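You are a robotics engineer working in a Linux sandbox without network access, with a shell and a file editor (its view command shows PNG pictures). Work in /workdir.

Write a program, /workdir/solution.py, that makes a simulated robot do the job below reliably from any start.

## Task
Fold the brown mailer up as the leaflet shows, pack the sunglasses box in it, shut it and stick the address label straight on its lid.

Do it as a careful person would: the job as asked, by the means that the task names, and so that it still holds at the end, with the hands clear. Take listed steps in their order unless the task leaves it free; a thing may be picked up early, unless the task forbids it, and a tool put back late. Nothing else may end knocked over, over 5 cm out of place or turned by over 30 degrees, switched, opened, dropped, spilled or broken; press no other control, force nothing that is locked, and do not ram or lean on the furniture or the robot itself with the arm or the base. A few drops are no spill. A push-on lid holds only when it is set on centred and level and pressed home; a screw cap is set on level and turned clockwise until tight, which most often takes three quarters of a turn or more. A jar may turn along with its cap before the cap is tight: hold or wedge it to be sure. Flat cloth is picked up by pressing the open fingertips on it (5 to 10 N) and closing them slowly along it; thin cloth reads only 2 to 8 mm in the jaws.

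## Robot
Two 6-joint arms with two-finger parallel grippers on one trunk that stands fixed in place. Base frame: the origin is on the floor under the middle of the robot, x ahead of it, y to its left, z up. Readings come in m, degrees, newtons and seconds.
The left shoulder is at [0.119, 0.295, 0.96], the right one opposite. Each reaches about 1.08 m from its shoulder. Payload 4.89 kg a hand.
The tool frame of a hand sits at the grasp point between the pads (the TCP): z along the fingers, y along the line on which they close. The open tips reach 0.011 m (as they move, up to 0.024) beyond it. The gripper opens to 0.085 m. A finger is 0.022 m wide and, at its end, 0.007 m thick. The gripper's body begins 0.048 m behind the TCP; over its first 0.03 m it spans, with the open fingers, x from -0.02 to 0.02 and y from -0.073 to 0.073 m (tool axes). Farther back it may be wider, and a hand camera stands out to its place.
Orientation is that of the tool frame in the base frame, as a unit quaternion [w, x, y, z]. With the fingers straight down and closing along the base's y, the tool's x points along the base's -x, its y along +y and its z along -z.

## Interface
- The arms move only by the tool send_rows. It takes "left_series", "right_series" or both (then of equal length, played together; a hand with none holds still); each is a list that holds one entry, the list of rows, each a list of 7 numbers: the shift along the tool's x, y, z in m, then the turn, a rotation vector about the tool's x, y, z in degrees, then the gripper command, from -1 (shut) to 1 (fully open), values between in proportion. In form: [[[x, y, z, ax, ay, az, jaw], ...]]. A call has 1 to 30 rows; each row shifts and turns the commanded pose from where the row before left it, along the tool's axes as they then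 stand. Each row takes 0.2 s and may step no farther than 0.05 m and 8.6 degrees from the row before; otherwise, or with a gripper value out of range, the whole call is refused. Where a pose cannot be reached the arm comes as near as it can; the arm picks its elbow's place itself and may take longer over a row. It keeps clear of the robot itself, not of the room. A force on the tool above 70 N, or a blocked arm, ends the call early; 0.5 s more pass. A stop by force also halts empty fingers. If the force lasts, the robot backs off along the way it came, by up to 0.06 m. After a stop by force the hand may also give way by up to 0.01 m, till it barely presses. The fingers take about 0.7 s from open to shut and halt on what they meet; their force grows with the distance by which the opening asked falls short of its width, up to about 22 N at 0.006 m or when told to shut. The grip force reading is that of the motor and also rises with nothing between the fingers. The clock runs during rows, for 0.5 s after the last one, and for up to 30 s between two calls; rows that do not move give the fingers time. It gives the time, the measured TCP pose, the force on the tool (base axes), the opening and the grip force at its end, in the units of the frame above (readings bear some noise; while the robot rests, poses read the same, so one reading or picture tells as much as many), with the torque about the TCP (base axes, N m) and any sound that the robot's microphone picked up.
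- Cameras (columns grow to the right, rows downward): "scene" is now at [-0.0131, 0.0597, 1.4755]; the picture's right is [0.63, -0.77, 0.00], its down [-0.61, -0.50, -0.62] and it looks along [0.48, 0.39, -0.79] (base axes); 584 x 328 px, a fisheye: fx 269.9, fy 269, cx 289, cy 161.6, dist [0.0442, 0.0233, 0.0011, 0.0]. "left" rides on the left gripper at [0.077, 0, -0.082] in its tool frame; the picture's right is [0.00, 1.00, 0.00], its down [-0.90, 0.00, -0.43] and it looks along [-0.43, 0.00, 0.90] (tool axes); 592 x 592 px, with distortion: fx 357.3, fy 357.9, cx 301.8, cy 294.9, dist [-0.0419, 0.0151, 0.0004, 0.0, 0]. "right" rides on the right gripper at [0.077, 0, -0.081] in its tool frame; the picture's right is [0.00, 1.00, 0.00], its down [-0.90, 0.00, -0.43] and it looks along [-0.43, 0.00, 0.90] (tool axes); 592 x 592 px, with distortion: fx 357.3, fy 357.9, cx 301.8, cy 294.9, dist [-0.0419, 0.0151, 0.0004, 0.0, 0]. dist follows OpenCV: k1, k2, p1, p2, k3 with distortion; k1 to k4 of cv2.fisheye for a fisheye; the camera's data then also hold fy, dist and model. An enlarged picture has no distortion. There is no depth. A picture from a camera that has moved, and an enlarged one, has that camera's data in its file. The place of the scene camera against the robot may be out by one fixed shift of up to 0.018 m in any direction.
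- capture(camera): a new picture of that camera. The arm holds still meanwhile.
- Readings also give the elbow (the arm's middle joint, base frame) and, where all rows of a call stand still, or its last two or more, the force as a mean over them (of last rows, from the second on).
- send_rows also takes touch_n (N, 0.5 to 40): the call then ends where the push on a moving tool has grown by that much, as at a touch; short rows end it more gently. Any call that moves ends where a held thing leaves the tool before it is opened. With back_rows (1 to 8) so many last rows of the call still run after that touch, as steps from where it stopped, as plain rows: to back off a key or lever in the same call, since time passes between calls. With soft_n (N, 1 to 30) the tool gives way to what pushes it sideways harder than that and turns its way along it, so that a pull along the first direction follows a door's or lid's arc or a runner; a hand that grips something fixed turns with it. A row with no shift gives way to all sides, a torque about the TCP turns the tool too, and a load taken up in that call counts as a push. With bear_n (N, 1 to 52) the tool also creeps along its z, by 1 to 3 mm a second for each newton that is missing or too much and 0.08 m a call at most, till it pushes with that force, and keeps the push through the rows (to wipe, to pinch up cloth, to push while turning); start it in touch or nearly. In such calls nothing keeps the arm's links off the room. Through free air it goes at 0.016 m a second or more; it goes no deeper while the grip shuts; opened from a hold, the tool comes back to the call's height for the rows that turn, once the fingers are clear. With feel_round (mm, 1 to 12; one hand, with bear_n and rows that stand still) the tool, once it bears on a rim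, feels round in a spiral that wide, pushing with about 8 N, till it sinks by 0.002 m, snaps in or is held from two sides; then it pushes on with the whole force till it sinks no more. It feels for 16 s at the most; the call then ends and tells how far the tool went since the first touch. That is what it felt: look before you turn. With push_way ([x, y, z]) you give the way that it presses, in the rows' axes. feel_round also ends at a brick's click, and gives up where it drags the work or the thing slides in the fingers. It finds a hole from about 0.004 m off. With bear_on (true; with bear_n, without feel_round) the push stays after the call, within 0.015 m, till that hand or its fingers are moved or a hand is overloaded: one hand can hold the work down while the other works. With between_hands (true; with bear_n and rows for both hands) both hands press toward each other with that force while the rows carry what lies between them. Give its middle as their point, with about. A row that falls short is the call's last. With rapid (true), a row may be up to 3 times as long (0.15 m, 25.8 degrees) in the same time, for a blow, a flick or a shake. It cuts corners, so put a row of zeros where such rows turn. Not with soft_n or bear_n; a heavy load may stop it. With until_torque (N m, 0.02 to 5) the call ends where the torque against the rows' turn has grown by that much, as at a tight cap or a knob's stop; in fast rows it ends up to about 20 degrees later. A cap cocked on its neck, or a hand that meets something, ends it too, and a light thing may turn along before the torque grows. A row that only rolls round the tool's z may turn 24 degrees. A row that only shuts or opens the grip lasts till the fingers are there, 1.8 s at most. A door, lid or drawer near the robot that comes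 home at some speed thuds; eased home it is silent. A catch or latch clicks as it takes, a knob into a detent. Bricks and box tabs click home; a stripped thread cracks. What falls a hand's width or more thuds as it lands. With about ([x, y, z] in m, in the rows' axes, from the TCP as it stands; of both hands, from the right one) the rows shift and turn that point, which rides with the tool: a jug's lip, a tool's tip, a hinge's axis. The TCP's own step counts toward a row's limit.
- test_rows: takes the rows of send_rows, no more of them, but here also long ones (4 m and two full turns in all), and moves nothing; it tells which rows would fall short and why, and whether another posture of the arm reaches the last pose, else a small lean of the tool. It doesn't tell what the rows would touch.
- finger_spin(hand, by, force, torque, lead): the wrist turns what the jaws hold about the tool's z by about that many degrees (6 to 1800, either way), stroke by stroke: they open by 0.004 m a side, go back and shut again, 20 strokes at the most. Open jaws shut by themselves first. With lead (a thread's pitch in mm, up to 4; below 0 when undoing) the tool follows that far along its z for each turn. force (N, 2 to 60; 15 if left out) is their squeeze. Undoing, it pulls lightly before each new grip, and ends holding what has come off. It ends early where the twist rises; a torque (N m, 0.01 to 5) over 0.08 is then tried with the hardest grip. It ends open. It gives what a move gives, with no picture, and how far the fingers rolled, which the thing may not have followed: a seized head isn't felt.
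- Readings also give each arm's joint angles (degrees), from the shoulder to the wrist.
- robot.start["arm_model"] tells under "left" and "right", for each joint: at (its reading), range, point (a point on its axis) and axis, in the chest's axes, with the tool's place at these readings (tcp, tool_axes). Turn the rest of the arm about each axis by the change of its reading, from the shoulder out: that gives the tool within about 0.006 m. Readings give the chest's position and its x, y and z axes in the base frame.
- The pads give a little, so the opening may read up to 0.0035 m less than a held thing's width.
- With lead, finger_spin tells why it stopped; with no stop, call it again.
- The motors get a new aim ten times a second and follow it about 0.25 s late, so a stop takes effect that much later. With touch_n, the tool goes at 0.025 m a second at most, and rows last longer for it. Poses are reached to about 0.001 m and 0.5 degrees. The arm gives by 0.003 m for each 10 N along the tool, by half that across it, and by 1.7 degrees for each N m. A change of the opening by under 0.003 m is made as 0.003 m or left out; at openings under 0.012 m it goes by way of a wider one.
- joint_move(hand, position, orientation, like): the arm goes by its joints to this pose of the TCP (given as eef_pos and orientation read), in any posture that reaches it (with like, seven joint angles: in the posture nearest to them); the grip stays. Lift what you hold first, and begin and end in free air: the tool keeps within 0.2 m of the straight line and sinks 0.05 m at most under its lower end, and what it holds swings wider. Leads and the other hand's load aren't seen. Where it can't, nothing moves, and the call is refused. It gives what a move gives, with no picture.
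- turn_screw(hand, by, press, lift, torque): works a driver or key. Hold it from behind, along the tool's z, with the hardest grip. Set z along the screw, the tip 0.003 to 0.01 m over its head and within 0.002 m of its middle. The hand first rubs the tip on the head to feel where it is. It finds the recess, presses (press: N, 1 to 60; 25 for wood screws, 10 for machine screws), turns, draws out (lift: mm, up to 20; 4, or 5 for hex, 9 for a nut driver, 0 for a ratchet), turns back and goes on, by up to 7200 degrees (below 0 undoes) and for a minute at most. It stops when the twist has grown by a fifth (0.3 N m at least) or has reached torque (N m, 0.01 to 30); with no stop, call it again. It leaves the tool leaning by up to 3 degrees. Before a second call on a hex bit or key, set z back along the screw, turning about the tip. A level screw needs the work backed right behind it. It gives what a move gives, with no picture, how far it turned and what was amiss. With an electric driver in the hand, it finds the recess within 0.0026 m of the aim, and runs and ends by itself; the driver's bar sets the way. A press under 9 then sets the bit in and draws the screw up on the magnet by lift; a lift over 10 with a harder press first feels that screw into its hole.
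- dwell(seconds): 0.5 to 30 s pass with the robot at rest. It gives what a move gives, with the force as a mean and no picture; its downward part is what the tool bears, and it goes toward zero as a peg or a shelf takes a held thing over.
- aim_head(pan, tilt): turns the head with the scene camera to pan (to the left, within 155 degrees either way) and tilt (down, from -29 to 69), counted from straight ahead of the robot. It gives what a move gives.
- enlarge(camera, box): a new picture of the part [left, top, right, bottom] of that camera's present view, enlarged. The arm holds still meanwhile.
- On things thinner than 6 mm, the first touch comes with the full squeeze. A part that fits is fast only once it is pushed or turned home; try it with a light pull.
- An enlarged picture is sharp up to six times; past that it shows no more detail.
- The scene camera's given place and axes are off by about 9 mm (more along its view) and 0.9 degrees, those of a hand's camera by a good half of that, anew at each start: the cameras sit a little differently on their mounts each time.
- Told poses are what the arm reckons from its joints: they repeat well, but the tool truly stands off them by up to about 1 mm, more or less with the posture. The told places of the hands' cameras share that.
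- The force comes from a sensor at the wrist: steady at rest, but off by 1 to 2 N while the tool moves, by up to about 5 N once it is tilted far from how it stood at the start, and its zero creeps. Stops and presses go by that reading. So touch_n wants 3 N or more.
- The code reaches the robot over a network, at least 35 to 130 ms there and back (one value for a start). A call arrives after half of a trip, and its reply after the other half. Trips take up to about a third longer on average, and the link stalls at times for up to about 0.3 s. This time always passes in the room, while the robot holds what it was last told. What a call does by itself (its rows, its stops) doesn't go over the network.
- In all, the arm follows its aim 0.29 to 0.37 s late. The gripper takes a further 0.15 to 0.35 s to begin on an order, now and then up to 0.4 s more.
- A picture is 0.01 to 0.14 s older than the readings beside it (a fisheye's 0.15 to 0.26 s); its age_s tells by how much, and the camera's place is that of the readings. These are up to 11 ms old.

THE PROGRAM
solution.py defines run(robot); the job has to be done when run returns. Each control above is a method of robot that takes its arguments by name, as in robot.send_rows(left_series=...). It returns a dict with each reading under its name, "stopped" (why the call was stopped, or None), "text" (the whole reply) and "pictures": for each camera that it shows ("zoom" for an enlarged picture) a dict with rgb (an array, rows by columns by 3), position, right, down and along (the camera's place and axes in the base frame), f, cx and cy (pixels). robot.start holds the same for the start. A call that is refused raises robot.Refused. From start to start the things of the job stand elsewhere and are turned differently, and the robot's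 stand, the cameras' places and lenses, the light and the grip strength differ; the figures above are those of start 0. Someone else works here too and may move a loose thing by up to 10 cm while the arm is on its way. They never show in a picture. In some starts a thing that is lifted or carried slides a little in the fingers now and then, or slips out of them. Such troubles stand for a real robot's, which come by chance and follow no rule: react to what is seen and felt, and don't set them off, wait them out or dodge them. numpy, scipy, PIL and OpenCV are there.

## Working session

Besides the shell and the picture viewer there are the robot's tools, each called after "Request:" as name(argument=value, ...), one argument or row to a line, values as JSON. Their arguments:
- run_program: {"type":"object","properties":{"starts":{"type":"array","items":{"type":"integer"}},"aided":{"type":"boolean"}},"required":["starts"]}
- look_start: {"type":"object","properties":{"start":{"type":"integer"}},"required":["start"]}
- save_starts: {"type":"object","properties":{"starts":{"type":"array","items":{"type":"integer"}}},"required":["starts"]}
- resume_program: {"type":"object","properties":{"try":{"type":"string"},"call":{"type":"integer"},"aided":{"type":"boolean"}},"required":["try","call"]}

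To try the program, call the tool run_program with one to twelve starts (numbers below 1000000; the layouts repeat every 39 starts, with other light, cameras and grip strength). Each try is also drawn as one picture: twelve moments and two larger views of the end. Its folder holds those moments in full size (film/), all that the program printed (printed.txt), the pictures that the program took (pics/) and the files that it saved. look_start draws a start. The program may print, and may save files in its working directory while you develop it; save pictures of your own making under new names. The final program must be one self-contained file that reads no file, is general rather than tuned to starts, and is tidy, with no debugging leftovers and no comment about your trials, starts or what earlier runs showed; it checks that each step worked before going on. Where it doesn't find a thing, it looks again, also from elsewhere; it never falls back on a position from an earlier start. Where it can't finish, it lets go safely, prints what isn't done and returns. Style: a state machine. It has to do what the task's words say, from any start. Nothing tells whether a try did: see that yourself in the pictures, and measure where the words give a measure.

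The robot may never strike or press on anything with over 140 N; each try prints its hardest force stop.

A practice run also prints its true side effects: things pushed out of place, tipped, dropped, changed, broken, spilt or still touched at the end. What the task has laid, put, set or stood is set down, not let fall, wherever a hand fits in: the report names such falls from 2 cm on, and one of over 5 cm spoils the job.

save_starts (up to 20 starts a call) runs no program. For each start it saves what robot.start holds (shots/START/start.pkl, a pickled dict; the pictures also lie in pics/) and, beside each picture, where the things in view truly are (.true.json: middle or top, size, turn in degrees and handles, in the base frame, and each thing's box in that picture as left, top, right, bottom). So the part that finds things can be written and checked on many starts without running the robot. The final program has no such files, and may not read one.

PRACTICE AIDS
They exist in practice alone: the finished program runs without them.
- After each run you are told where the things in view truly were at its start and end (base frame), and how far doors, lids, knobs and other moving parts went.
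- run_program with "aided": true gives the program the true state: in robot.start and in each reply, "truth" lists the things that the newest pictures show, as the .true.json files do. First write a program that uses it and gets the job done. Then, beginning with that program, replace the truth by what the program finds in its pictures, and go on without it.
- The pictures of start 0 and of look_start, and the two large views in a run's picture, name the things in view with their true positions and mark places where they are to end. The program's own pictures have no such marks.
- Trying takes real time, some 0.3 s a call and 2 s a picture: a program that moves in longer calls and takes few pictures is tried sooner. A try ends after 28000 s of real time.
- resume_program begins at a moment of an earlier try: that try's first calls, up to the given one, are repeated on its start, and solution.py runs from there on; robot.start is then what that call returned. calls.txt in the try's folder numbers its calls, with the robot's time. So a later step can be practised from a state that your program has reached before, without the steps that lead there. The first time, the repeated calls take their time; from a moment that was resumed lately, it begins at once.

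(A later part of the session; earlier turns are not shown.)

```bash
cd /workdir && cat src/a_geometry.py src/b_hand.py
```

```text
"""Fold the mailer, pack the sunglasses box in it, shut it and stick the label on its lid.

Lengths are in mm and angles in degrees.  Places are given in frames that lie on the table top.
In the mailer's frame u runs to its right, v toward its lid and z up, from the middle of its floor.
"""
import re

import cv2
import numpy as np
from scipy.ndimage import distance_transform_edt, map_coordinates
from scipy.spatial.transform import Rotation

TABLE_HEIGHT = 740.0
U, V, UP = np.eye(3)
SIDES = (-1, 1)


class Trouble(Exception):
    """A step did not go as it should."""


# ---------------------------------------------------------------- geometry

def sind(angle):
    return np.sin(np.radians(angle))


def cosd(angle):
    return np.cos(np.radians(angle))


def wrap(angle, period=360):
    return (angle + period / 2) % period - period / 2


def heading(angle):
    return np.array([cosd(angle), sind(angle), 0.0])


def bearing(vector):
    return np.degrees(np.arctan2(vector[1], vector[0]))


def length(vector):
    return float(np.linalg.norm(vector))


def turned(vector):
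    """The rotation matrix of a rotation vector."""
    return Rotation.from_rotvec(vector, degrees=True).as_matrix()


def arc(*angles, step=8):
    """Angles that run from each of the given ones to the next."""
    return np.concatenate([np.linspace(a, b, int(abs(b - a) / step) + 2) for a, b in zip(angles, angles[1:])])


def at_height(point, z):
    return np.array([point[0], point[1], z])


class Frame:
    """A place and a turn on the table top."""

    def __init__(self, centre, yaw):
        self.centre = at_height(centre, TABLE_HEIGHT)
        self.yaw = float(yaw)
        self.axes = turned(UP * yaw)

    def out(self, points):
        return self.centre + np.asarray(points, float) @ self.axes.T

    def into(self, points):
        return (np.asarray(points, float) - self.centre) @ self.axes

    def moved(self, x=0.0, y=0.0, turn=0.0):
        return Frame(self.out((x, y, 0)), self.yaw + turn)

    def swung(self, pivot, turn):
        return self.moved(*(pivot - turned(UP * turn) @ pivot)[:2], turn)

    def offset(self, other):
        """How far the other frame lies off, and by how much it is turned."""
        return length(other.centre - self.centre), abs(wrap(other.yaw - self.yaw))


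def attitude(camera, lean=0.0, toward=0.0):
    """A tool that points down, its camera toward one bearing and its wrist leaning toward another."""
    return np.array([camera, lean * cosd(toward), lean * sind(toward)])


def sided(side, camera, lean, toward):
    """An attitude as given for the mailer's left side, mirrored for its right."""
    return attitude(camera, lean, toward) if side < 0 else attitude(180 - camera, lean, 180 - toward)


def tool_axes(pose):
    return turned([-pose[2], pose[1], 0]) @ turned(UP * pose[0]) @ np.diag([1.0, -1.0, -1.0])


def attitude_of(axes, camera_near):
    wrist = -axes[:, 2]
    level = length(wrist[:2])
    lean = np.degrees(np.arctan2(level, wrist[2])) * wrist[:2] / max(level, 1e-9)
    camera = bearing(turned([lean[1], -lean[0], 0]) @ axes[:, 0])
    return np.array([camera_near + wrap(camera - camera_near), *lean])


def wristward(pose):
    return -tool_axes(pose)[:, 2]


# ---------------------------------------------------------------- the things

def both_ways(outline, flip):
    """An outline together with its mirror image."""
    return list(outline) + [(u * flip[0], v * flip[1]) for u, v in outline[::-1]]


def mailer_panels():
    """For each panel: the one it hangs on, a point and the axis of its crease, and its flat outline."""
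    across, along = (-1, 1), (1, -1)
    panels = {
        'floor': (None, None, None, both_ways([(98.3, -59), (98.3, 59)], across)),
        'front': ('floor', -59 * V, -U, both_ways([(0, -111), (8, -114), (11, -122), (95, -122), (95, -59)], across)),
        'back': ('floor', 59 * V, U, both_ways([(95, 59), (95, 121.7)], across)),
        'lid': ('back', 121.7 * V, U, both_ways([(87.3, 121.7), (87.3, 236.6)], across)),
        'tuck': ('lid', 236.6 * V, U, both_ways([(83, 236.6), (83, 276), (77, 290), (63, 296)], across)),
    }
    ear = [(95, 62.5), (150, 62.5), (150, 105), (123, 119.5), (95, 119.5)]
    wing = [(87.3, 125), (90, 125), (115, 135), (130, 153), (142, 175), (142, 215), (90, 232), (87.3, 232)]
    for side in SIDES:
        for name, parent, crease, outline in (
                ('front ear', 'front', 95, [(u, -v) for u, v in ear]),
                ('back ear', 'back', 95, ear),
                ('outer', 'floor', 98.3, both_ways([(98.3, 60.5), (161.3, 60.5)], along)),
                ('top', ('outer', side), 161.3, both_ways([(161.3, 56), (168.3, 56)], along)),
                ('inner', ('top', side), 168.3, both_ways([(168.3, 55), (230.5, 53.5)], along)),
                ('wing', 'lid', 87.3, wing)):
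            panels[name, side] = (parent, side * crease * U, -side * V, [(side * u, v) for u, v in outline])
    return panels


PANELS = mailer_panels()
CARD = 3.0
WALL_TOP = 66.0
BOX_SIZE = np.array([155.0, 54.0, 36.0])
LABEL_SIZE = 100.0
LABEL_CREASE = np.array([0.0, -LABEL_SIZE / 6, 75.0])


def mailer_plates(folds):
    """The under and upper face of each panel in the mailer's frame, with the creases at these angles."""
    placed, plates = {}, {}
    for name, (parent, point, axis, outline) in PANELS.items():
        axes, shift = placed.get(parent, (np.eye(3), np.zeros(3)))
        if folds.get(name):
            crease, fold = point + UP * CARD / 2, turned(axis * folds[name])
            axes, shift = axes @ fold, shift + axes @ (crease - fold @ crease)
        placed[name] = axes, shift
        plates[name] = np.array([[(u, v, z) for u, v in outline] for z in (0, CARD)]) @ axes.T + shift
    return plates


def block(low, high):
    """The under and upper face of a block between two corners."""
    corners = [(low[0], low[1]), (high[0], low[1]), (high[0], high[1]), (low[0], high[1])]
    return np.array([[(x, y, z) for x, y in corners] for z in (low[2], high[2])], float)


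BOX = block(BOX_SIZE * (-0.5, -0.5, 0), BOX_SIZE * (0.5, 0.5, 1))
FEEDER = block((-57, -20, 0), (57, 86, 74))


# ---------------------------------------------------------------- the robot

FULL_GAP = 85.0
ROWS_A_CALL = 30
ROWS_A_SECOND = 5


def tip_reach(gap):
    """How far the fingertips stand out beyond the TCP at this opening."""
    return np.sqrt(57.2 ** 2 - (gap / 2 - 5.5) ** 2) - 32.6


class Rig:
    """The robot, its last readings, the sounds it heard and the frame in which places are given."""

    def __init__(self, robot):
        self.robot = robot
        self.readings = robot.start
        self.sounds = []
        self.frame = Frame((600, 0), -90)
        self.hands = [Hand(self, 'left', -1), Hand(self, 'right', 1)]

    def send(self, **arguments):
        self.readings = self.robot.send_rows(**arguments)
        for line in re.findall(r'heard: (.*)', self.readings['text']):
            self.sounds += re.findall(r'\w+', line)
        return self.readings


class Hand:
    """One arm.  A waypoint is (place, attitude, opening); what is left out stays as it was.

    The place is that of the fingertips' middle or, after lead_with, that of one finger's tip.
    """

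    def __init__(self, rig, name, side):
        self.rig, self.name, self.side = rig, name, side
        start = rig.readings
        self.shoulder = (np.array(start['arm_model'][name]['point'][0]) + start['chest position']) * 1000
        self.gap = min(FULL_GAP, self.width)
        self.finger = 0
        self.carrying = False
        self.position = np.zeros(3)
        self.pose = attitude(self.easy_bearing())
        self.resync()

    # -- readings

    @property
    def width(self):
        return self.rig.readings[self.name + '_gripper_width'] * 1000

    @property
    def force(self):
        return np.array(self.rig.readings[self.name + '_ft_force']) @ self.rig.frame.axes

    @property
    def tip(self):
        position, axes = self.measured()
        return self.rig.frame.into(position + axes @ self.tip_offset(self.gap))

    def measured(self):
        w, x, y, z = self.rig.readings[self.name + '_orientation']
        return np.array(self.rig.readings[self.name + '_eef_pos']) * 1000, Rotation.from_quat([x, y, z, w]).as_matrix()

    def resync(self, samples=1):
        """Draw the reckoned pose toward the measured one; rows are steps from the reckoned pose."""
        position, axes = self.measured()
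        self.position = self.position + (position - self.position) / samples
        self.pose = self.pose + (attitude_of(axes, self.pose[0]) - self.pose) / samples
        self.samples = samples - 1

    # -- poses

    def tip_offset(self, gap):
        return np.array([0, self.finger * gap / 2, tip_reach(gap)])

    def lead_with(self, pose=None, way=None):
        """Let places mean the tip of the finger that lies this way; with no arguments, the middle again."""
        self.finger = 0 if pose is None else np.sign(tool_axes(pose)[:, 1] @ way)

    def easy_bearing(self):
        """The camera's bearing in the base frame with the wrist in the middle of its range."""
        return 180 + bearing(self.rig.frame.centre - self.shoulder) - 12 * self.side

    def easiest(self, *bearings):
        return min(bearings, key=lambda camera: abs(wrap(camera + self.rig.frame.yaw - self.easy_bearing())))

    def in_base(self, pose, before):
        """An attitude in the base frame, reached from the one before without winding the wrist up."""
        frame = self.rig.frame
        camera = pose[0] + frame.yaw
        near = before[0] if abs(wrap(camera - before[0])) < 25 else self.easy_bearing()
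        return np.array([near + wrap(camera - near), *(frame.axes[:2, :2] @ pose[1:])])

    def links(self, position, axes):
        """The arm as rods (end, end, radius) with its TCP at this pose, and the play left in reach and roll."""
        wrist = position - 242 * axes[:, 2]
        span = wrist - self.shoulder
        swing = bearing(span) - self.side * np.degrees(np.arcsin(min(1, 133 / length(span[:2]))))
        outward, inward = heading(swing), self.side * heading(swing + 90)
        stub = np.cross(inward, axes[:, 2])
        knee = wrist + 100 * self.side * stub / max(length(stub), 1e-6)
        ahead, above = (knee - self.shoulder) @ outward, (knee - self.shoulder)[2]
        stretch = np.hypot(ahead, above)
        opening = np.arccos(np.clip((425 ** 2 + stretch ** 2 - 392 ** 2) / (850 * stretch), -1, 1))
        rise = np.arctan2(above, ahead) + opening
        elbow = self.shoulder + 425 * (outward * np.cos(rise) + UP * np.sin(rise))
        forearm = knee - 127 * inward
        rods = [(self.shoulder + 138 * inward, elbow + 138 * inward, 60), (elbow + 150 * inward, elbow, 60),
                (elbow, forearm, 42), (forearm - 20 * inward, knee, 42), (knee, wrist, 42),
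                (wrist - 20 * axes[:, 2], position - 60 * axes[:, 2], 42)]
        roll = np.degrees(np.arccos(np.clip((knee - wrist) @ axes[:, 0] / 100, -1, 1)))
        return rods, min(817 - stretch, 2 * (172 - roll))

    # -- moving

    def plan(self, waypoints, step, turn, grip):
        """One (tip in the base frame, attitude in the base frame, opening) for each row."""
        last = self.position + tool_axes(self.pose) @ self.tip_offset(self.gap), self.pose, self.gap
        aims = []
        for aim in waypoints:
            aim = [old if new is None else new for new, old in zip(aim, last)]
            shift, swing, squeeze = (new - old for new, old in zip(aim, last))
            rows = max(length(shift) / step, (abs(swing[0]) + length(swing[1:])) / turn, abs(squeeze) / grip, 1)
            for part in np.linspace(0, 1, int(np.ceil(rows)) + 1)[1:]:
                aims.append((last[0] + shift * part, last[1] + swing * part, last[2] + squeeze * part))
            last = aim
        return aims

    def play(self, aims, **options):
        """Send one call's rows; tell why it ended early, if it did."""
        rows = []
        for tip, pose, gap in aims:
            before, axes = tool_axes(self.pose), tool_axes(pose)
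            position = tip - axes @ self.tip_offset(gap)
            swing = Rotation.from_matrix(before.T @ axes).as_rotvec(degrees=True)
            row = [*((position - self.position) @ before / 1000), *swing, np.clip(2 * gap / FULL_GAP - 1, -1, 1)]
            rows.append([float(number) for number in row])
            self.position, self.pose, self.gap = position, pose, gap
        reply = self.rig.send(**{self.name + '_series': [rows]}, **options)
        why = reply['stopped'] or ('out of reach' if 'out of reach' in reply['text'] else None)
        if why or 'bear_n' in options:
            self.resync()
        return why

    def follow(self, waypoints, step=35, turn=8, grip=FULL_GAP, wait=0.0, **options):
        """Go through the waypoints and then wait; tell why the arm stopped, if it did."""
        aims, last = [], self.pose
        for place, pose, gap in ((*waypoint, None, None)[:3] for waypoint in waypoints):
            last = last if pose is None else self.in_base(pose, last)
            aims.append((None if place is None else self.rig.frame.out(place), last, gap))
        aims = self.plan(aims, step, turn, grip)
        aims += aims[-1:] * round(wait * ROWS_A_SECOND)
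        while aims:
            why = self.play(aims[:ROWS_A_CALL], **options)
            if why and 'held thing' in why and not self.carrying:
                row = re.search(r'row (\d+)', why)
                aims = self.plan(aims[int(row.group(1)) - 1 if row else 0:], step, turn, grip)
            elif why:
                return why
            else:
                aims = aims[ROWS_A_CALL:]
        return None

    def move(self, *waypoints, **options):
        why = self.follow(waypoints, **options)
        if why:
            raise Trouble(f'the {self.name} arm stopped: {why}')

    def fly(self, *waypoints, **options):
        """Move and end in free air, where the readings can correct the reckoned pose."""
        self.move(*waypoints, wait=0.2, **options)
        self.resync(min(self.samples + 2, 4))

    def grip(self, gap, wait=0.0):
        """Open or shut the fingers while the hand stays where it is."""
        self.gap = gap
        self.move((None,), wait=wait)

    def touch(self, place, force=5):
        """Go toward a place until the fingers meet something."""
        why = self.follow([(place,)], step=4, touch_n=force)
        if not why or 'reach' in why:
            raise Trouble(f'the {self.name} hand felt nothing: {why}')

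    def press(self, force, *waypoints, **options):
        """Push straight down with this force, standing still or along the waypoints."""
        down = [float(part) for part in -self.measured()[1][2]]
        if not waypoints:
            waypoints, options = [(None,)], dict(options, wait=1.4)
        self.move(*waypoints, bear_n=force, push_way=down, **options)

    def land(self, place, pose, height=150, force=5):
        """Come in along the tool with shut fingers and touch down on a place."""
        self.lead_with()
        back = wristward(pose)
        self.fly((place + back * height / back[2], pose, 0), (place + back * 15 + UP * 8,))
        self.touch(place - UP * 8, force)

    def pin(self, place, pose, height=150, force=30):
        """Land on a place and keep pressing on it while the other hand works."""
        self.land(place, pose, height)
        self.press(force, bear_on=True)

    def withdraw(self, height=150):
        """Lift off and back away along the tool."""
        back = -self.measured()[1][:, 2] @ self.rig.frame.axes
        clear = self.tip + UP * 12
        self.fly((clear,), (clear + back * max(0, height - clear[2]) / max(back[2], 0.5),))

    def above(self, height):
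        """The waypoint straight over the fingertips at this height, or where they are if that is higher."""
        return (at_height(self.tip, max(self.tip[2], height)),)

    def sighting(self, target, distance, pose):
        """The waypoint from which the hand's camera sees the target clear of the fingers."""
        self.lead_with()
        camera = np.array([77, 0, -82]) + distance * np.array([-sind(12), 0, cosd(12)])
        return target + tool_axes(pose) @ (self.tip_offset(FULL_GAP) - camera), pose, FULL_GAP
```

```bash
cd /workdir && sed -n 1,360p src/d_job.py
```

```text
# ---------------------------------------------------------------- paths of the fingers

def pushing(crease, flat, upright, radius, angles, pose):
    """Waypoints that push a flap round its crease; it points along flat at 0 degrees and along upright at 90."""
    waypoints = []
    for angle in angles:
        now = pose(angle) if callable(pose) else pose
        along, face = flat * cosd(angle) + upright * sind(angle), upright * cosd(angle) - flat * sind(angle)
        depth = CARD / 2 + abs(face @ tool_axes(now)[:, :2]) @ (11, 7)
        waypoints.append((crease + along * radius - face * depth, now))
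    return waypoints


def raising(crease, flat, size, overlap, angles, pose):
    """Waypoints that carry a flap's free edge on the fingers' side, then push with their tips once it is steeper."""
    waypoints = []
    for angle in angles:
        now = pose(angle) if callable(pose) else pose
        across, closing, forward = tool_axes(now).T
        along, face = flat * cosd(angle) + UP * sind(angle), UP * cosd(angle) - flat * sind(angle)
        if forward @ face < 0:
            edge = crease + along * size - face * (CARD / 2 + 7 * abs(closing @ face))
            waypoints.append((edge - 11 * np.sign(across @ face) * across + forward * overlap, now))
        else:
            waypoints += pushing(crease, flat, UP, size - overlap, [angle], now)
    return waypoints


def sloping(angle):
    """The way along a sheet that rises toward the front at this angle."""
    return np.array([0, -cosd(angle), sind(angle)])


def label_pose(slope, skew):
    """Jaws that hold such a sheet by its faces, the wrist swung to the left in its plane by skew."""
    forward = sind(skew) * U - cosd(skew) * sloping(slope)
    across = cosd(skew) * U + sind(skew) * sloping(slope)
    return attitude_of(np.c_[across, np.cross(forward, across), forward], 0)


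def astride_tuck(lid, tuck, reach):
    """A point on the outside of the lid near its front edge, and one on the outside of the tuck flap."""
    def along(angle):
        return np.array([0, -sind(angle), cosd(angle)])

    corner = np.array([0, 59, 64.2]) + 114.9 * along(lid)
    return (corner - 30 * along(lid) + CARD / 2 * along(lid - 90),
            corner + reach * along(lid + tuck) + CARD / 2 * along(lid + tuck - 90))


# ---------------------------------------------------------------- the job

# Working places in the bench frame, whose origin is the table's front right corner.
OVERHANG_PLACE = (-451, 30)
SIDE_PLACE = (-466, 97)
PACKING_PLACE = (-425, 150)
PICKING_PLACE = (-198, 85)
BLANK_ROOM = -198

FIRST_STATE = 'survey'
UPRIGHT = 86
LABEL_PLACE = np.array([15.0, 1.5, 65.0])
PINCH_SIDEWAYS = -35.0


class Job:
    """The state machine.  Each state is a method that does one step, checks it and names the next state."""

    def __init__(self, robot):
        self.rig = Rig(robot)
        self.eyes = Eyes(self.rig)
        self.near = self.far = self.bench = self.mailer = self.box = self.feeder = self.free = None
        self.folds = {}
        self.side = 0
        self.pinch = self.label_grip = None

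    # -- looking

    def place_mailer(self, frame):
        self.mailer = self.rig.frame = frame

    def look(self):
        """Measure the mailer's place and creases afresh; tell how far off it was."""
        frame, self.folds = self.eyes.mailer(self.mailer, self.folds)
        distance, turn = self.mailer.offset(frame)
        self.place_mailer(frame)
        return distance + 3 * turn

    def hover(self, hand, *waypoints):
        """Fly to a place over the mailer and look from there, following it if it has been moved."""
        for _ in range(4):
            hand.fly(*waypoints)
            if self.look() < 15:
                return
            waypoints = waypoints[-1:]
        raise Trouble('the mailer does not stay in place')

    def stand_off(self):
        """Take the far hand out of the way, to where it sees the mailer; only the left one has room to swing out."""
        hand, self.rig.frame = self.far, self.mailer
        toward = bearing(self.mailer.into(hand.shoulder)) - (24 if hand.side < 0 else 0)
        hand.fly(hand.above(200), hand.sighting(UP * 40, 660, attitude(toward, 40, toward)), step=45)

    def survey(self):
        self.place_mailer(self.eyes.find_blank())
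        self.near, self.far = sorted(self.rig.hands, key=lambda hand: length(hand.shoulder - self.mailer.centre))
        self.stand_off()
        views = [self.eyes.snap(self.far)]
        middle = V * 70
        home = bearing(self.mailer.into(self.near.shoulder) - middle)
        for swing, distance in ((-85, 470), (0, 520), (85, 470)):
            self.near.fly(self.near.sighting(middle, distance, attitude(home + swing, 8, home)), step=45)
            views += [self.eyes.snap(self.near), self.eyes.overview()]
        self.place_mailer(self.eyes.calibrate(views, self.mailer))
        self.bench, self.free = self.eyes.bench(views, self.mailer)
        self.box, self.feeder = self.eyes.find_box(views), self.eyes.find_feeder(views)
        return 'make_room'

    # -- laying the blank ready

    def shove_box(self, shift):
        """Slide the sunglasses box over the table under a fingertip; shift tells how far, given its frame."""
        hand = self.near
        pose = attitude(300, 33, 205) if hand.side > 0 else attitude(240, 15, 225)
        self.rig.frame = self.bench
        hand.lead_with()
        hand.fly(hand.above(280))
        top = self.over_box(lambda top: (top + wristward(pose) * 200, pose, 0))
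        way = at_height(shift(self.box), 0)
        hand.land(top, pose, height=60, force=4)
        hand.press(9)
        hand.press(9, (hand.tip + way * 1.1,), step=8)
        hand.withdraw(235)
        self.box = self.eyes.box(Frame(self.box.centre + self.bench.axes @ way, self.box.yaw))

    def over_box(self, waypoint):
        """Fly to a waypoint that depends on the box's top and look, until the box is where it was thought."""
        for _ in range(4):
            self.near.fly(waypoint(self.rig.frame.into(self.box.out(UP * BOX_SIZE[2]))))
            before, self.box = self.box, self.eyes.box(self.box)
            if before.offset(self.box)[0] < 12:
                return self.rig.frame.into(self.box.out(UP * BOX_SIZE[2]))
        raise Trouble('the sunglasses box does not stay in place')

    def make_room(self):
        def shift(box):
            corners = self.bench.into(box.out(BOX[0])).min(axis=0)
            return max(0, BLANK_ROOM + 10 - corners[0]), max(0, 20 - corners[1])

        if shift(self.box)[0] > 10:
            self.shove_box(shift)
            if shift(self.box)[0] > 15:
                raise Trouble('the sunglasses box is still in the way')
        return 'align'

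    def align(self):
        """Turn and slide the blank until its front wall sticks out over the table's edge."""
        goal = self.bench.moved(*OVERHANG_PLACE)
        self.rig.frame = self.mailer
        for _ in range(20):
            distance, turn = self.mailer.offset(goal)
            if distance < 6 and turn < 1.5:
                return 'lift_back'
            turn, place = next_move(self.mailer, goal, self.free, self.bench, [self.box.out(BOX[0]), self.feeder.out(FEEDER_BERTH)])
            if turn:
                self.turn_blank(turn)
            else:
                self.slide_blank(place)
            self.look()
        raise Trouble('the blank does not come to lie at the table\'s edge')

    def slide_blank(self, place):
        hand, spot = self.near, np.array([0, 35, CARD])
        pose = attitude(hand.pose[0] - self.mailer.yaw)
        hand.lead_with()
        self.hover(hand, hand.above(150), (spot + UP * 150, pose, 0))
        way = at_height(self.mailer.into(place), 0)
        hand.land(spot, pose, height=60)
        hand.press(15)
        hand.press(15, (hand.tip + way * (1.2 + 4 / length(way)),), step=8)
        hand.withdraw(150)
        self.place_mailer(self.mailer.moved(*way[:2]))

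    def turn_blank(self, turn):
        """Push the tuck flap sideways; the blank swings about its floor."""
        hand, side = self.near, np.sign(turn)
        spot, aside = np.array([side * 94, 256, 0.5]), side * 15 * U
        camera = hand.easiest(turn / 2, turn / 2 + 180) - turn / 2
        hand.lead_with()
        self.hover(hand, hand.above(150), (spot + aside + UP * 150, attitude(camera), 0))
        hand.fly((spot + aside + UP * 12,))
        swing = [(BLANK_PIVOT + turned(UP * angle) @ (spot - BLANK_PIVOT), attitude(camera + angle))
                 for angle in arc(0, turn, step=3)]
        hand.move((spot + aside,), *swing, step=8)
        clear = swing[-1][0] + turned(UP * turn) @ aside / 2
        hand.fly((clear,), (clear + UP * 150,))
        self.place_mailer(self.mailer.swung(BLANK_PIVOT, turn))

    # -- front and back walls

    def lift_back(self):
        """Tip the blank over the table's edge, get a finger under the tuck flap and break the back crease."""
        hand, helper, side = self.near, self.far, self.near.side
        outward = 90 - 55 * side
        pose, way = attitude(outward + 180, 42, outward), heading(outward)
        helper_pose, seesaw = attitude(270, 25, 270 - 45 * side), np.array([-25 * side, -85, CARD])

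        def lifting(*angles):
            return raising(np.array([80 * side, 59, CARD / 2]), V, 217, 20, arc(*angles, step=6), pose)

        under = at_height(lifting(9, 9)[0][0] - way * 4, 11)
        hand.lead_with()
        helper.lead_with()
        hand.fly(hand.above(150), (under + way * 30 + UP * 120, pose, 0))
        self.hover(helper, (seesaw + wristward(helper_pose) * 150, helper_pose, 0))
        hand.fly((under + way * 30 + UP * 120,), (under + way * 40,))
        helper.fly((seesaw + UP * 15,))
        helper.move((seesaw - UP * 13,), step=4, wait=0.4)
        hand.move((under,), step=12)
        helper.fly((seesaw + UP * 30,), step=6)
        helper.pin(np.array([0, 25, CARD]), helper_pose, height=60)
        hand.move(*lifting(9, 68), step=15, wait=0.4)
        hand.fly(*lifting(68, 18), step=25)
        hand.fly((hand.tip + way * 40,))
        helper.withdraw(100)
        self.folds['back'] = 32
        self.look()
        if self.folds['back'] < 20:
            raise Trouble('the back wall did not come up')
        return 'raise_back'

    def raise_back(self):
        """Fold the back wall far over, so that it springs back to upright."""
        hand, helper, side = self.near, self.far, self.near.side
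        crease = np.array([30 * side, 59, CARD / 2])

        def pose(angle):
            return attitude(270, np.interp(angle, (30, 70), (20, 14)), np.interp(angle, (60, 120), (90, 90 - 50 * side)))

        def by_tuck(*angles):
            return raising(crease, V, 237, 22, arc(*angles, step=6), pose)

        def by_wall(radius, *angles):
            return pushing(crease, V, UP, radius, arc(*angles), pose)

        helper.pin(np.array([-185 * side, 0, CARD]), attitude(270, 15, 270 - 45 * side), height=100)
        start = min(self.folds['back'] - 12, 70)
        place, first_pose = by_tuck(start, start)[0]
        hand.fly((hand.tip + V * 30,), (place + V * 10, first_pose))
        for _ in range(3):
            hand.move(*by_tuck(start, 125), *by_wall(120, 135, 135), *by_wall(48, 135, 135), step=20, wait=0.4)
            for _ in range(2):
                hand.move(*by_wall(48, 135, 166), step=6, wait=8)
                hand.move(*by_wall(48, 166, 125), step=10)
            start = 66
            hand.move(*by_wall(215, 125, 125), *by_tuck(125, start), step=25, wait=0.6)
            self.folds.update({'back': 92, ('back ear', -1): -40, ('back ear', 1): -40})
            self.look()
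            if self.folds['back'] >= UPRIGHT:
                break
        hand.fly((hand.tip + (0, 15, 70),), ((side * 60, 100, 310),), ((side * 60, 0, 320),))
        helper.withdraw()
        if self.folds['back'] < UPRIGHT - 6:
            raise Trouble('the back wall does not stay up')
        return 'raise_front'

    def raise_front(self):
        hand, helper, side = self.far, self.near, self.near.side
        outward = 270 - 16 * side

        def pose(angle):
            return attitude(outward + 180, np.interp(angle, (20, 80), (32, 40)), outward)

        def folding(*angles):
            return raising(np.array([-45 * side, -59, CARD / 2]), -V, 63, 16, arc(*angles, step=10), pose)

        start = min(max(self.folds.get('front', 0) - 10, 0), 66)
        under = folding(start, start)[0][0] - UP * 8
        hand.lead_with()
        self.hover(hand, (under + (-60 * side, -40, 170), pose(start), 0))
        helper.pin(np.array([65 * side, 27, CARD]), attitude(270, 23, 270 + 38 * side))
        self.look()
        hand.fly((under + (0, -25, 60),), (under - V * 25,), (under,))
        for _ in range(3):
            hand.move(*folding(start, 166), step=10, wait=8)
            hand.move(*folding(166, 110, 166), step=10, wait=8)
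            start = 62
            hand.move(*folding(166, start), step=12, wait=0.6)
            self.folds.update({'front': 92, ('front ear', -1): -33, ('front ear', 1): -33})
            self.look()
            if self.folds['front'] >= UPRIGHT:
                break
        hand.fly((hand.tip + (0, -40, 100),))
        self.stand_off()
        helper.withdraw()
        if self.folds['front'] < UPRIGHT - 6:
            raise Trouble('the front wall does not stay up')
        self.side = -side
        return 'present_side'

    # -- holding and turning the mailer

    def take_hold(self):
        """Pinch the front wall with the near hand, away from the side that is to be worked on."""
        hand = self.near
        spot, pose = np.array([-self.side * 48, -59, 29.0]), sided(self.side, 0, 14, 0)
        back = wristward(pose)
        hand.lead_with()
        self.hover(hand, hand.above(150), (spot + back * 120 - V * 18, pose, 40))
        hand.fly((spot + back * 50 - V * 4,), (spot,))
        hand.grip(0)
        self.pinch = pose
        if not 1.2 < hand.width < 6:
            raise Trouble('the front wall is not between the fingers')

    def let_go(self):
        hand, spot, pose = self.near, self.near.tip, self.pinch
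        hand.move((spot + UP,))
        hand.grip(30)
        self.pinch = None
        hand.fly((spot + wristward(pose) * 50,), (spot + wristward(pose) * 120 - V * 18,))

    def carry(self, goal, way=0, detour=0):
        """Slide the held mailer to a new frame, turning it the given way round."""
        spot, pose, start = self.near.tip, self.pinch, self.mailer
        turn = wrap(goal.yaw - start.yaw)
        turn += 360 * way if turn * way < -30 else 0
        waypoints = []
        for part in np.linspace(0, 1, 25)[1:]:
            swing = turned(UP * turn * part)
            aside = self.bench.axes @ U * detour * np.sin(np.pi * part ** 2)
            centre = start.into(start.centre + (goal.centre - start.centre) * part ** 2 + aside)
            waypoints.append((centre + swing @ spot, np.r_[pose[0] + turn * part, swing[:2, :2] @ pose[1:]]))
        self.near.carrying = True
        try:
            self.near.move(*waypoints, step=20, turn=6)
        finally:
            self.near.carrying = False
        self.place_mailer(goal)

    def present_side(self):
        """Turn the mailer so that one side faces the far arm, and hold it down."""
        side, place = self.side, self.bench.out((*SIDE_PLACE, 0))
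        second = side == self.near.side
        yaw = bearing(self.far.shoulder - place) - (90 - 90 * side) - 3 + (14 if second and side < 0 else 0)
        self.take_hold()
        self.carry(Frame(place, yaw), way=side * second, detour=30 * side * second)
        self.near.press(15, bear_on=True)
        self.look()
        return 'fold_ears'

    # -- one side

    def fold_ears(self):
        side, hand = self.side, self.far

        def back_pose(angle):
            return sided(side, *(np.interp(angle, (-55, 10, 50, 130), values) for values in
                                 ((250, 260, 270, 255), (44, 46, 44, 30), (160, 176, 195, 258))))
```

```bash
cd /workdir && sed -n 360,710p src/d_job.py
```

```text
                                 ((250, 260, 270, 255), (44, 46, 44, 30), (160, 176, 195, 258))))

        hand.lead_with()
        if side != self.near.side:
            self.nudge_lid(10, 70)
        for name, end, pose in (('back ear', 1, back_pose), ('front ear', -1, sided(side, 265, 26, 195))):
            def folding(*angles):
                return pushing(np.array([side * 95, end * 59, 33]), side * U, -end * V, 42, arc(*angles, step=14), pose)

            place, first_pose = folding(-68, -68)[0]
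            hand.fly((place + wristward(first_pose) * 130, first_pose, 0))
            self.look()
            hand.fly((place,))
            hand.move(*folding(-68, 160), step=14, wait=3)
            hand.fly(*folding(160, 60), (folding(60, 60)[0][0] + (side * 50, 0, 80),), step=20)
            self.folds[name, side] = 90
        if side != self.near.side:
            self.nudge_lid(100, 50)
        return 'raise_side'

    def nudge_lid(self, start, end):
        """Push the wing from one v to another: a crease stays where it is put, within a few degrees."""
        side, hand = self.side, self.far
        hand.fly(((side * 200, 20, 150), sided(side, 250, 35, 180), 0), ((side * 200, start, 150),), ((side * 130, start, 150),))
        hand.move(((side * 130, end, 150),), step=12, wait=0.6)
        hand.fly(((side * 130, start, 150),), ((side * 210, start, 150),))

    def raise_side(self):
        """Lift the side flap against the ears and break the crease at the top of the wall."""
        side, hand = self.side, self.far
        pose = sided(side, 180, 35, 192)
        lifting = raising(np.array([side * 98.3, -15, CARD / 2]), side * U, 132, 18, arc(0, 90), pose)
        under = lifting[0][0] - UP * 12
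        hand.fly((under + (side * 35, 0, 140), pose, 0))
        self.look()
        hand.fly((under + side * 35 * U,), (under,))
        hand.move(*lifting, step=12, wait=0.4)
        hand.move(*[((side * u, -15, z),) for u, z in ((90, 104), (80, 100), (70, 94), (62, 85), (58, 77))], step=8, wait=1)
        hand.fly(*[((side * u, -15, z),) for u, z in ((70, 100), (100, 115), (200, 115))], step=20)
        self.folds.update({('outer', side): 48, ('top', side): 36})
        return 'roll_side'

    def roll_side(self):
        """Straddle the wall, roll the inner wall down over the ears and press its tabs home."""
        side, hand = self.side, self.far

        def outer_finger(u, z, lean, gap):
            return (side * u, -12, z), sided(side, 270, lean, 180) - (0, 0, 7), gap

        def through(*places):
            return [outer_finger(*place) for place in places]

        self.rig.sounds.clear()
        hand.lead_with(attitude(270), side * U)
        hand.fly(*through((215, 110, 30, 55), (215, 90, 50, 55), (190, 35, 55, 55)))
        hand.move(*through((160, 45, 55, 55), (130, 55, 55, 55), (102, 55, 48, 55), (101, 55, 25, 55), (101, 56, 0, 56),
                           (101, 48, 0, 55)), step=8, turn=5, wait=0.4)
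        if hand.force[2] > 15:
            raise Trouble('the inner wall jams on the ears')
        hand.move(*through((101, 35, 0, 47), (101, 26, 0, 38), (101, 22, 0, 30), (101, 22, 0, 24), (101, 23, 0, 18),
                           (101, 24, 0, 12)), step=2.5, grip=2.5, wait=0.6)
        hand.lead_with()
        hand.move(outer_finger(95, 24, 0, 2), wait=1)
        hand.grip(28, wait=0.6)
        hand.fly(((side * 95, -12, 85),))
        hand.fly(((side * 94, -5, 76), None, 0))
        hand.touch((side * 94, -5, 55))
        hand.press(18)
        hand.withdraw()
        if 'click' not in self.rig.sounds:
            raise Trouble('the tabs did not click home')
        self.folds.update({(name, side): 90 for name in ('outer', 'top', 'inner')}, front=90, back=90)
        return 'crease_tuck' if side == self.near.side else 'fold_wing'

    def crease_tuck(self):
        side, hand = self.side, self.far

        def on_tuck(u, angle, gap):
            return (side * u, 59 - 33 * sind(angle), 179 + 33 * cosd(angle)), sided(side, 180 - angle, 90, 180), gap

        hand.fly(((side * 220, 20, 230), sided(side, 180, 50, 180), 50))
        self.look()
        hand.fly(on_tuck(130, 0, 50), on_tuck(60, 0, 50))
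        hand.grip(0)
        if not 1.2 < hand.width < 6:
            raise Trouble('the tuck flap is not between the fingers')
        hand.move(*[on_tuck(60, angle, 0) for angle in arc(0, 98)], turn=6, wait=0.6)
        hand.move(*[on_tuck(60, angle, 0) for angle in arc(98, 60)], turn=6)
        hand.grip(36)
        hand.fly(on_tuck(150, 60, 36), ((side * 220, 20, 220), sided(side, 180, 70, 180)))
        self.folds['tuck'] = 50
        return 'fold_wing'

    def fold_wing(self):
        """Sweep the wing forward with one finger and squeeze it against the lid, so that it stays square."""
        side, hand = self.side, self.far
        pose = sided(side, 180, 55, 180)

        def folding(*angles):
            waypoints = []
            for angle in arc(*angles):
                radius = np.interp(angle, (90, 130), (46, 42))
                u = 87.3 + np.interp(angle, (0, 60), (0, 6.3)) + radius * cosd(angle) + 1.5 * sind(angle)
                v = 59 - radius * sind(angle) + 1.5 * cosd(angle) + np.interp(angle, (0, 45, 80, 100), (13.5, 7, 7, 0))
                waypoints.append(((side * u, v, 116), pose, np.interp(angle, (105, 125), (50, 61.5 - v))))
            return waypoints

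        hand.lead_with(pose, -V)
        hand.fly(((side * 215, 40, 170), pose, 50), ((side * 200, 90, 150),))
        self.look()
        hand.fly(((side * 133, 90, 116),))
        hand.move(*folding(0, 90, 160), step=8, grip=5, wait=5)
        hand.move(*folding(160, 70), step=8, grip=5, wait=0.6)
        hand.fly(((side * 200, 30, 150),))
        self.folds['wing', side] = 92
        self.look()
        self.stand_off()
        if side == self.near.side:
            return 'face_front'
        self.let_go()
        self.side = -side
        return 'present_side'

    # -- packing and shutting

    def face_front(self):
        place = self.bench.out((*PACKING_PLACE, 0))
        self.near.move((self.near.tip + UP / 2,))
        self.carry(Frame(place, bearing(self.near.shoulder - place) + 90), way=-self.side)
        self.let_go()
        self.look()
        return 'fetch_box'

    def fetch_box(self):
        """Bring the sunglasses box to where the hand can take it from straight above."""
        def shift(box):
            return (PICKING_PLACE - self.bench.into(box.centre)[:2])

        for _ in range(3):
            if length(shift(self.box)) < 30:
                return 'pack'
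            self.shove_box(shift)
        raise Trouble('the sunglasses box does not slide')

    def pack(self):
        hand = self.near
        self.rig.frame = self.bench

        def across_box():
            turn = self.box.yaw - self.bench.yaw
            return attitude(hand.easiest(turn, turn + 180))

        hand.lead_with()
        hand.fly(hand.above(260))
        top = self.over_box(lambda top: (top + UP * 170, across_box(), 80))
        hand.fly((top + UP * 30, across_box()), (top - UP * 14,))
        for gap in (58, 55, 52):
            hand.grip(gap, wait=0.6)
        if hand.width < 52.7:
            raise Trouble('the sunglasses box is not between the fingers')
        self.rig.frame = self.mailer
        pose = attitude(hand.easiest(0, 180), 13, 270)

        def box_at(v, z):
            return np.array([0, v, z + 18 * cosd(13) + 27 * sind(13)]) + wristward(pose) * 4, pose

        hand.carrying = True
        hand.fly(hand.above(130), step=20)
        hand.fly(((170, -170, 135),), box_at(-150, 105), step=25)
        self.look()
        hand.fly(box_at(-110, 110), box_at(-24, 72), step=20)
        hand.move(box_at(-20, 55), box_at(2, 20), box_at(7, 3.5), step=6, wait=0.4)
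        hand.carrying = False
        hand.grip(62, wait=0.4)
        hand.fly(box_at(0, 22), box_at(-18, 42), box_at(-40, 65), box_at(-90, 130), step=15)
        self.box = self.mailer
        self.look()
        return 'shut'

    def shut(self):
        """Bring the lid down, bend the tuck flap in behind the front wall and press the lid home."""
        hand, helper, side = self.near, self.far, self.far.side

        def leaning(angle):
            return attitude(90 - 90 * hand.side, angle, 90)

        def on_lid(lid, lean, gap=0):
            face = np.array([0, cosd(lid), sind(lid)])
            into = -hand.finger * tool_axes(leaning(lean))[:, 1] @ face
            return astride_tuck(lid, 0, 0)[0] + face * 7 * max(0, into, -into * (gap < 10)), leaning(lean), gap

        def astride(lid, tuck, reach):
            place, other = astride_tuck(lid, tuck, reach)
            span = other - place
            return place, leaning(np.degrees(np.arctan2(span[2], -span[1]))), length(span)

        helper.pin(np.array([side * 103, 0, WALL_TOP]), sided(side, 180, 30, 180), force=15)
        self.look()
        hand.lead_with(leaning(0), V)
        hand.fly(((0, -60, 290),), ((0, 95, 275), leaning(20), 0), on_lid(-12, 28))
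        hand.move(*[on_lid(lid, np.interp(lid, (0, 48), (30, 45))) for lid in arc(-12, 48, step=5)], step=8, wait=0.4)
        hand.move(on_lid(48, 45, astride(48, 40, 42)[2]), astride(48, 40, 42), grip=15)
        hand.move(*[astride(48, tuck, np.interp(tuck, (70, 100), (42, 32))) for tuck in arc(40, 116, step=6)], grip=4, wait=0.6)
        hand.move(*[astride(lid, 116, 32) for lid in arc(48, 69, step=3)], wait=0.4)
        hand.move((*astride(69, 116, 32)[:2], 55), on_lid(69, 0, 55), grip=6, turn=6, wait=0.2)
        hand.move(*[on_lid(lid, 0, 55) for lid in arc(69, 89, step=3)], wait=0.4)
        hand.press(12)
        hand.withdraw(200)
        helper.withdraw()
        self.stand_off()
        self.folds.update(lid=91, tuck=89)
        self.look()
        if self.folds['lid'] < 86:
            raise Trouble('the lid is not shut')
        return 'peel_label'

    # -- the label

    def room_for(self, hand, frame, place, pose):
        """The least of the arm's play and its distances from the wall and the table."""
        axes = frame.axes @ tool_axes(pose)
        rods, play = hand.links(frame.out(place) - axes[:, 2] * tip_reach(0), axes)
        ends = [(self.bench.into(end), radius) for *ends, radius in rods[:-1] for end in ends]
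        return min(play, *(min(-end[0], max(end[2], -end[1])) - radius for end, radius in ends))

    def peel_label(self):
        """Pinch a corner of the label's free strip, turn it upright and draw the label off the feeder."""
        hand = self.near

        def corner(slope, skew, pull=0):
            place = LABEL_CREASE + U * PINCH_SIDEWAYS + sloping(slope) * (7 + 11 * sind(skew) + pull)
            return place, label_pose(slope, skew)

        def merit(skew):
            room = min(self.room_for(hand, self.feeder, *corner(slope, skew, pull))
                       for slope, pull in ((38, 0), (65, 0), (90, 0), (90, 110)))
            return min(room, 25) - skew / 20

        hand.lead_with()
        hand.fly(hand.above(220))
        for _ in range(4):
            self.rig.frame = self.feeder
            skew = max(range(0, 60, 5), key=merit)
            place, pose = corner(38, skew)
            hand.fly((place + (-40 * sind(skew), -70, 130), pose, 46))
            hand.fly((place + (-15 * sind(skew), -60, 45),))
            self.feeder = self.eyes.feeder(self.feeder)
            if self.rig.frame.offset(self.feeder)[0] < 8:
                break
            hand.fly(hand.above(200))
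        self.rig.frame = self.feeder
        hand.fly((place + (0, -45, 8), pose), (place + (0, -4, -2),), step=20)
        hand.move((place, pose, 0), grip=6, wait=1)
        hand.move(*[corner(slope, skew) for slope in arc(38, 90, step=5)], turn=5, wait=0.6)
        hand.move(corner(90, skew, 14), step=2, wait=0.4)
        place = corner(90, skew, 14)[0]
        hand.fly((place + (0, 20, 50),), (place + (0, 20, 100),), step=8)
        self.label_grip = skew
        return 'stick_label'

    def stick_label(self):
        """Lay the label down from its far edge, then hold it with one finger while the glued one comes off."""
        hand, skew = self.near, self.label_grip
        self.rig.frame = self.mailer
        hand.fly(((LABEL_PLACE[0] + PINCH_SIDEWAYS, 50, 205), label_pose(90, skew)), step=25)
        sideways, down, slant = self.eyes.hanging_label(hand, self.mailer, (-PINCH_SIDEWAYS, 7 + 11 * sind(skew) + 19))
        self.look()
        skew += slant
        far_edge = LABEL_PLACE + (-sideways, LABEL_SIZE / 2, 0)

        def laying(slope, corner_slope, lift=0):
            crease = far_edge + sloping(slope) * LABEL_SIZE * 2 / 3
            return crease + sloping(corner_slope) * (down - LABEL_SIZE / 6) + UP * lift, label_pose(corner_slope, skew)

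        hand.fly(laying(65, 65, 40), laying(45, 45, 22), step=20)
        hand.move(laying(45, 45), step=4, wait=0.4)
        hand.move(*[laying(slope, 45) for slope in arc(45, 1, step=4)], wait=0.4)
        hand.move(*[laying(1, slope) for slope in arc(45, 110, step=6)], wait=0.4)
        place, pose = laying(1, 110)
        hand.lead_with(pose, -V)
        hand.move((place, pose, 18), grip=5, wait=0.6)
        hand.press(6)
        hand.lead_with(pose, V)
        hand.move((hand.tip - UP * 1.5, pose, 72), grip=3, wait=0.6)
        hand.withdraw(130)
        self.label_grip = None
        return 'rub_label'

    def rub_label(self):
        hand = self.near
        pose = attitude(hand.easiest(90, 270))
        hand.lead_with()
        self.hover(hand, (LABEL_PLACE + UP * 110, pose, 0))
        for u, v in ((0, 0), (0, 1), (1, 1), (1, 0), (1, -1), (0, -1), (-1, -1), (-1, 0), (-1, 1)):
            spot = LABEL_PLACE + np.array([u, v, 0]) * LABEL_SIZE / 3
            hand.fly((spot + UP * 10,))
            hand.touch(spot - UP * 8)
            hand.press(10)
            hand.fly((spot + UP * 10,))
        hand.fly((LABEL_PLACE + (0, -60, 220), None, FULL_GAP))
        self.look()
        return 'done'


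# ---------------------------------------------------------------- planning the blank's way

BLANK_PIVOT = -25 * V
FEEDER_BERTH = block((-75, -55, 0), (75, 100, 0))[0]
PUSHING_FINGER = block((94, 236, 0), (128, 276, 0))[0]
BLANK_POINTS = np.concatenate([np.linspace(plate[0], np.roll(plate[0], 1, axis=0), 6).reshape(-1, 3)
                               for plate in mailer_plates({}).values()])


def next_move(blank, goal, free, bench, outlines):
    """The next turn of the blank, or else the place to slide it to first, that keeps it clear of other things."""
    taken = ~free.cells
    for outline in outlines:
        cv2.fillPoly(taken.view(np.uint8), [free.cell_of(outline).astype(np.int32)], 1)
    room = (distance_transform_edt(~taken) - distance_transform_edt(taken)) * free.cell

    def clearance(points, shifts):
        """For each shift, how near the shifted points come to something."""
        column, row = np.moveaxis(free.cell_of(points + shifts[:, None]), -1, 0)
        return map_coordinates(room, [row, column], order=1, mode='nearest').min(axis=1)

    error = wrap(goal.yaw - blank.yaw)
    if abs(error) < 1.5:
        return 0, goal.centre
    offsets = np.arange(-120, 121, 10)
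    shifts = np.array([(x, y, 0) for x in offsets for y in offsets], float) @ bench.axes.T
    shifts = shifts[bench.into(blank.out(V * 55) + shifts)[:, 1] > 70]
    on_the_way = np.min([clearance(blank.out(BLANK_POINTS), shifts * part) for part in (0.4, 0.7, 1)], axis=0)
    options = []
    for turn in {np.clip(error, -limit, limit) for limit in (35, 20, 10)}:
        sweep = [blank.swung(BLANK_PIVOT, angle).out(BLANK_POINTS) for angle in arc(0, turn, step=5)[1:]]
        sweep = np.concatenate([*sweep, blank.out(PUSHING_FINGER * (np.sign(turn), 1, 1))])
        clear = np.minimum(np.minimum(clearance(sweep, shifts), on_the_way + 8), 14)
        for shift, gap in zip(shifts, clear):
            sliding = 0 if length(shift) < 1 else 5 + length(shift) / 100
            options.append((gap + abs(turn) / 5 - sliding - length(blank.centre + shift - goal.centre) / 60, turn, *shift))
    _, turn, *shift = max(options)
    return (turn, None) if length(shift) < 1 else (0, blank.centre + shift)


def run(robot):
    job, state = Job(robot), FIRST_STATE
    while state != 'done':
        state = getattr(job, state)()
```

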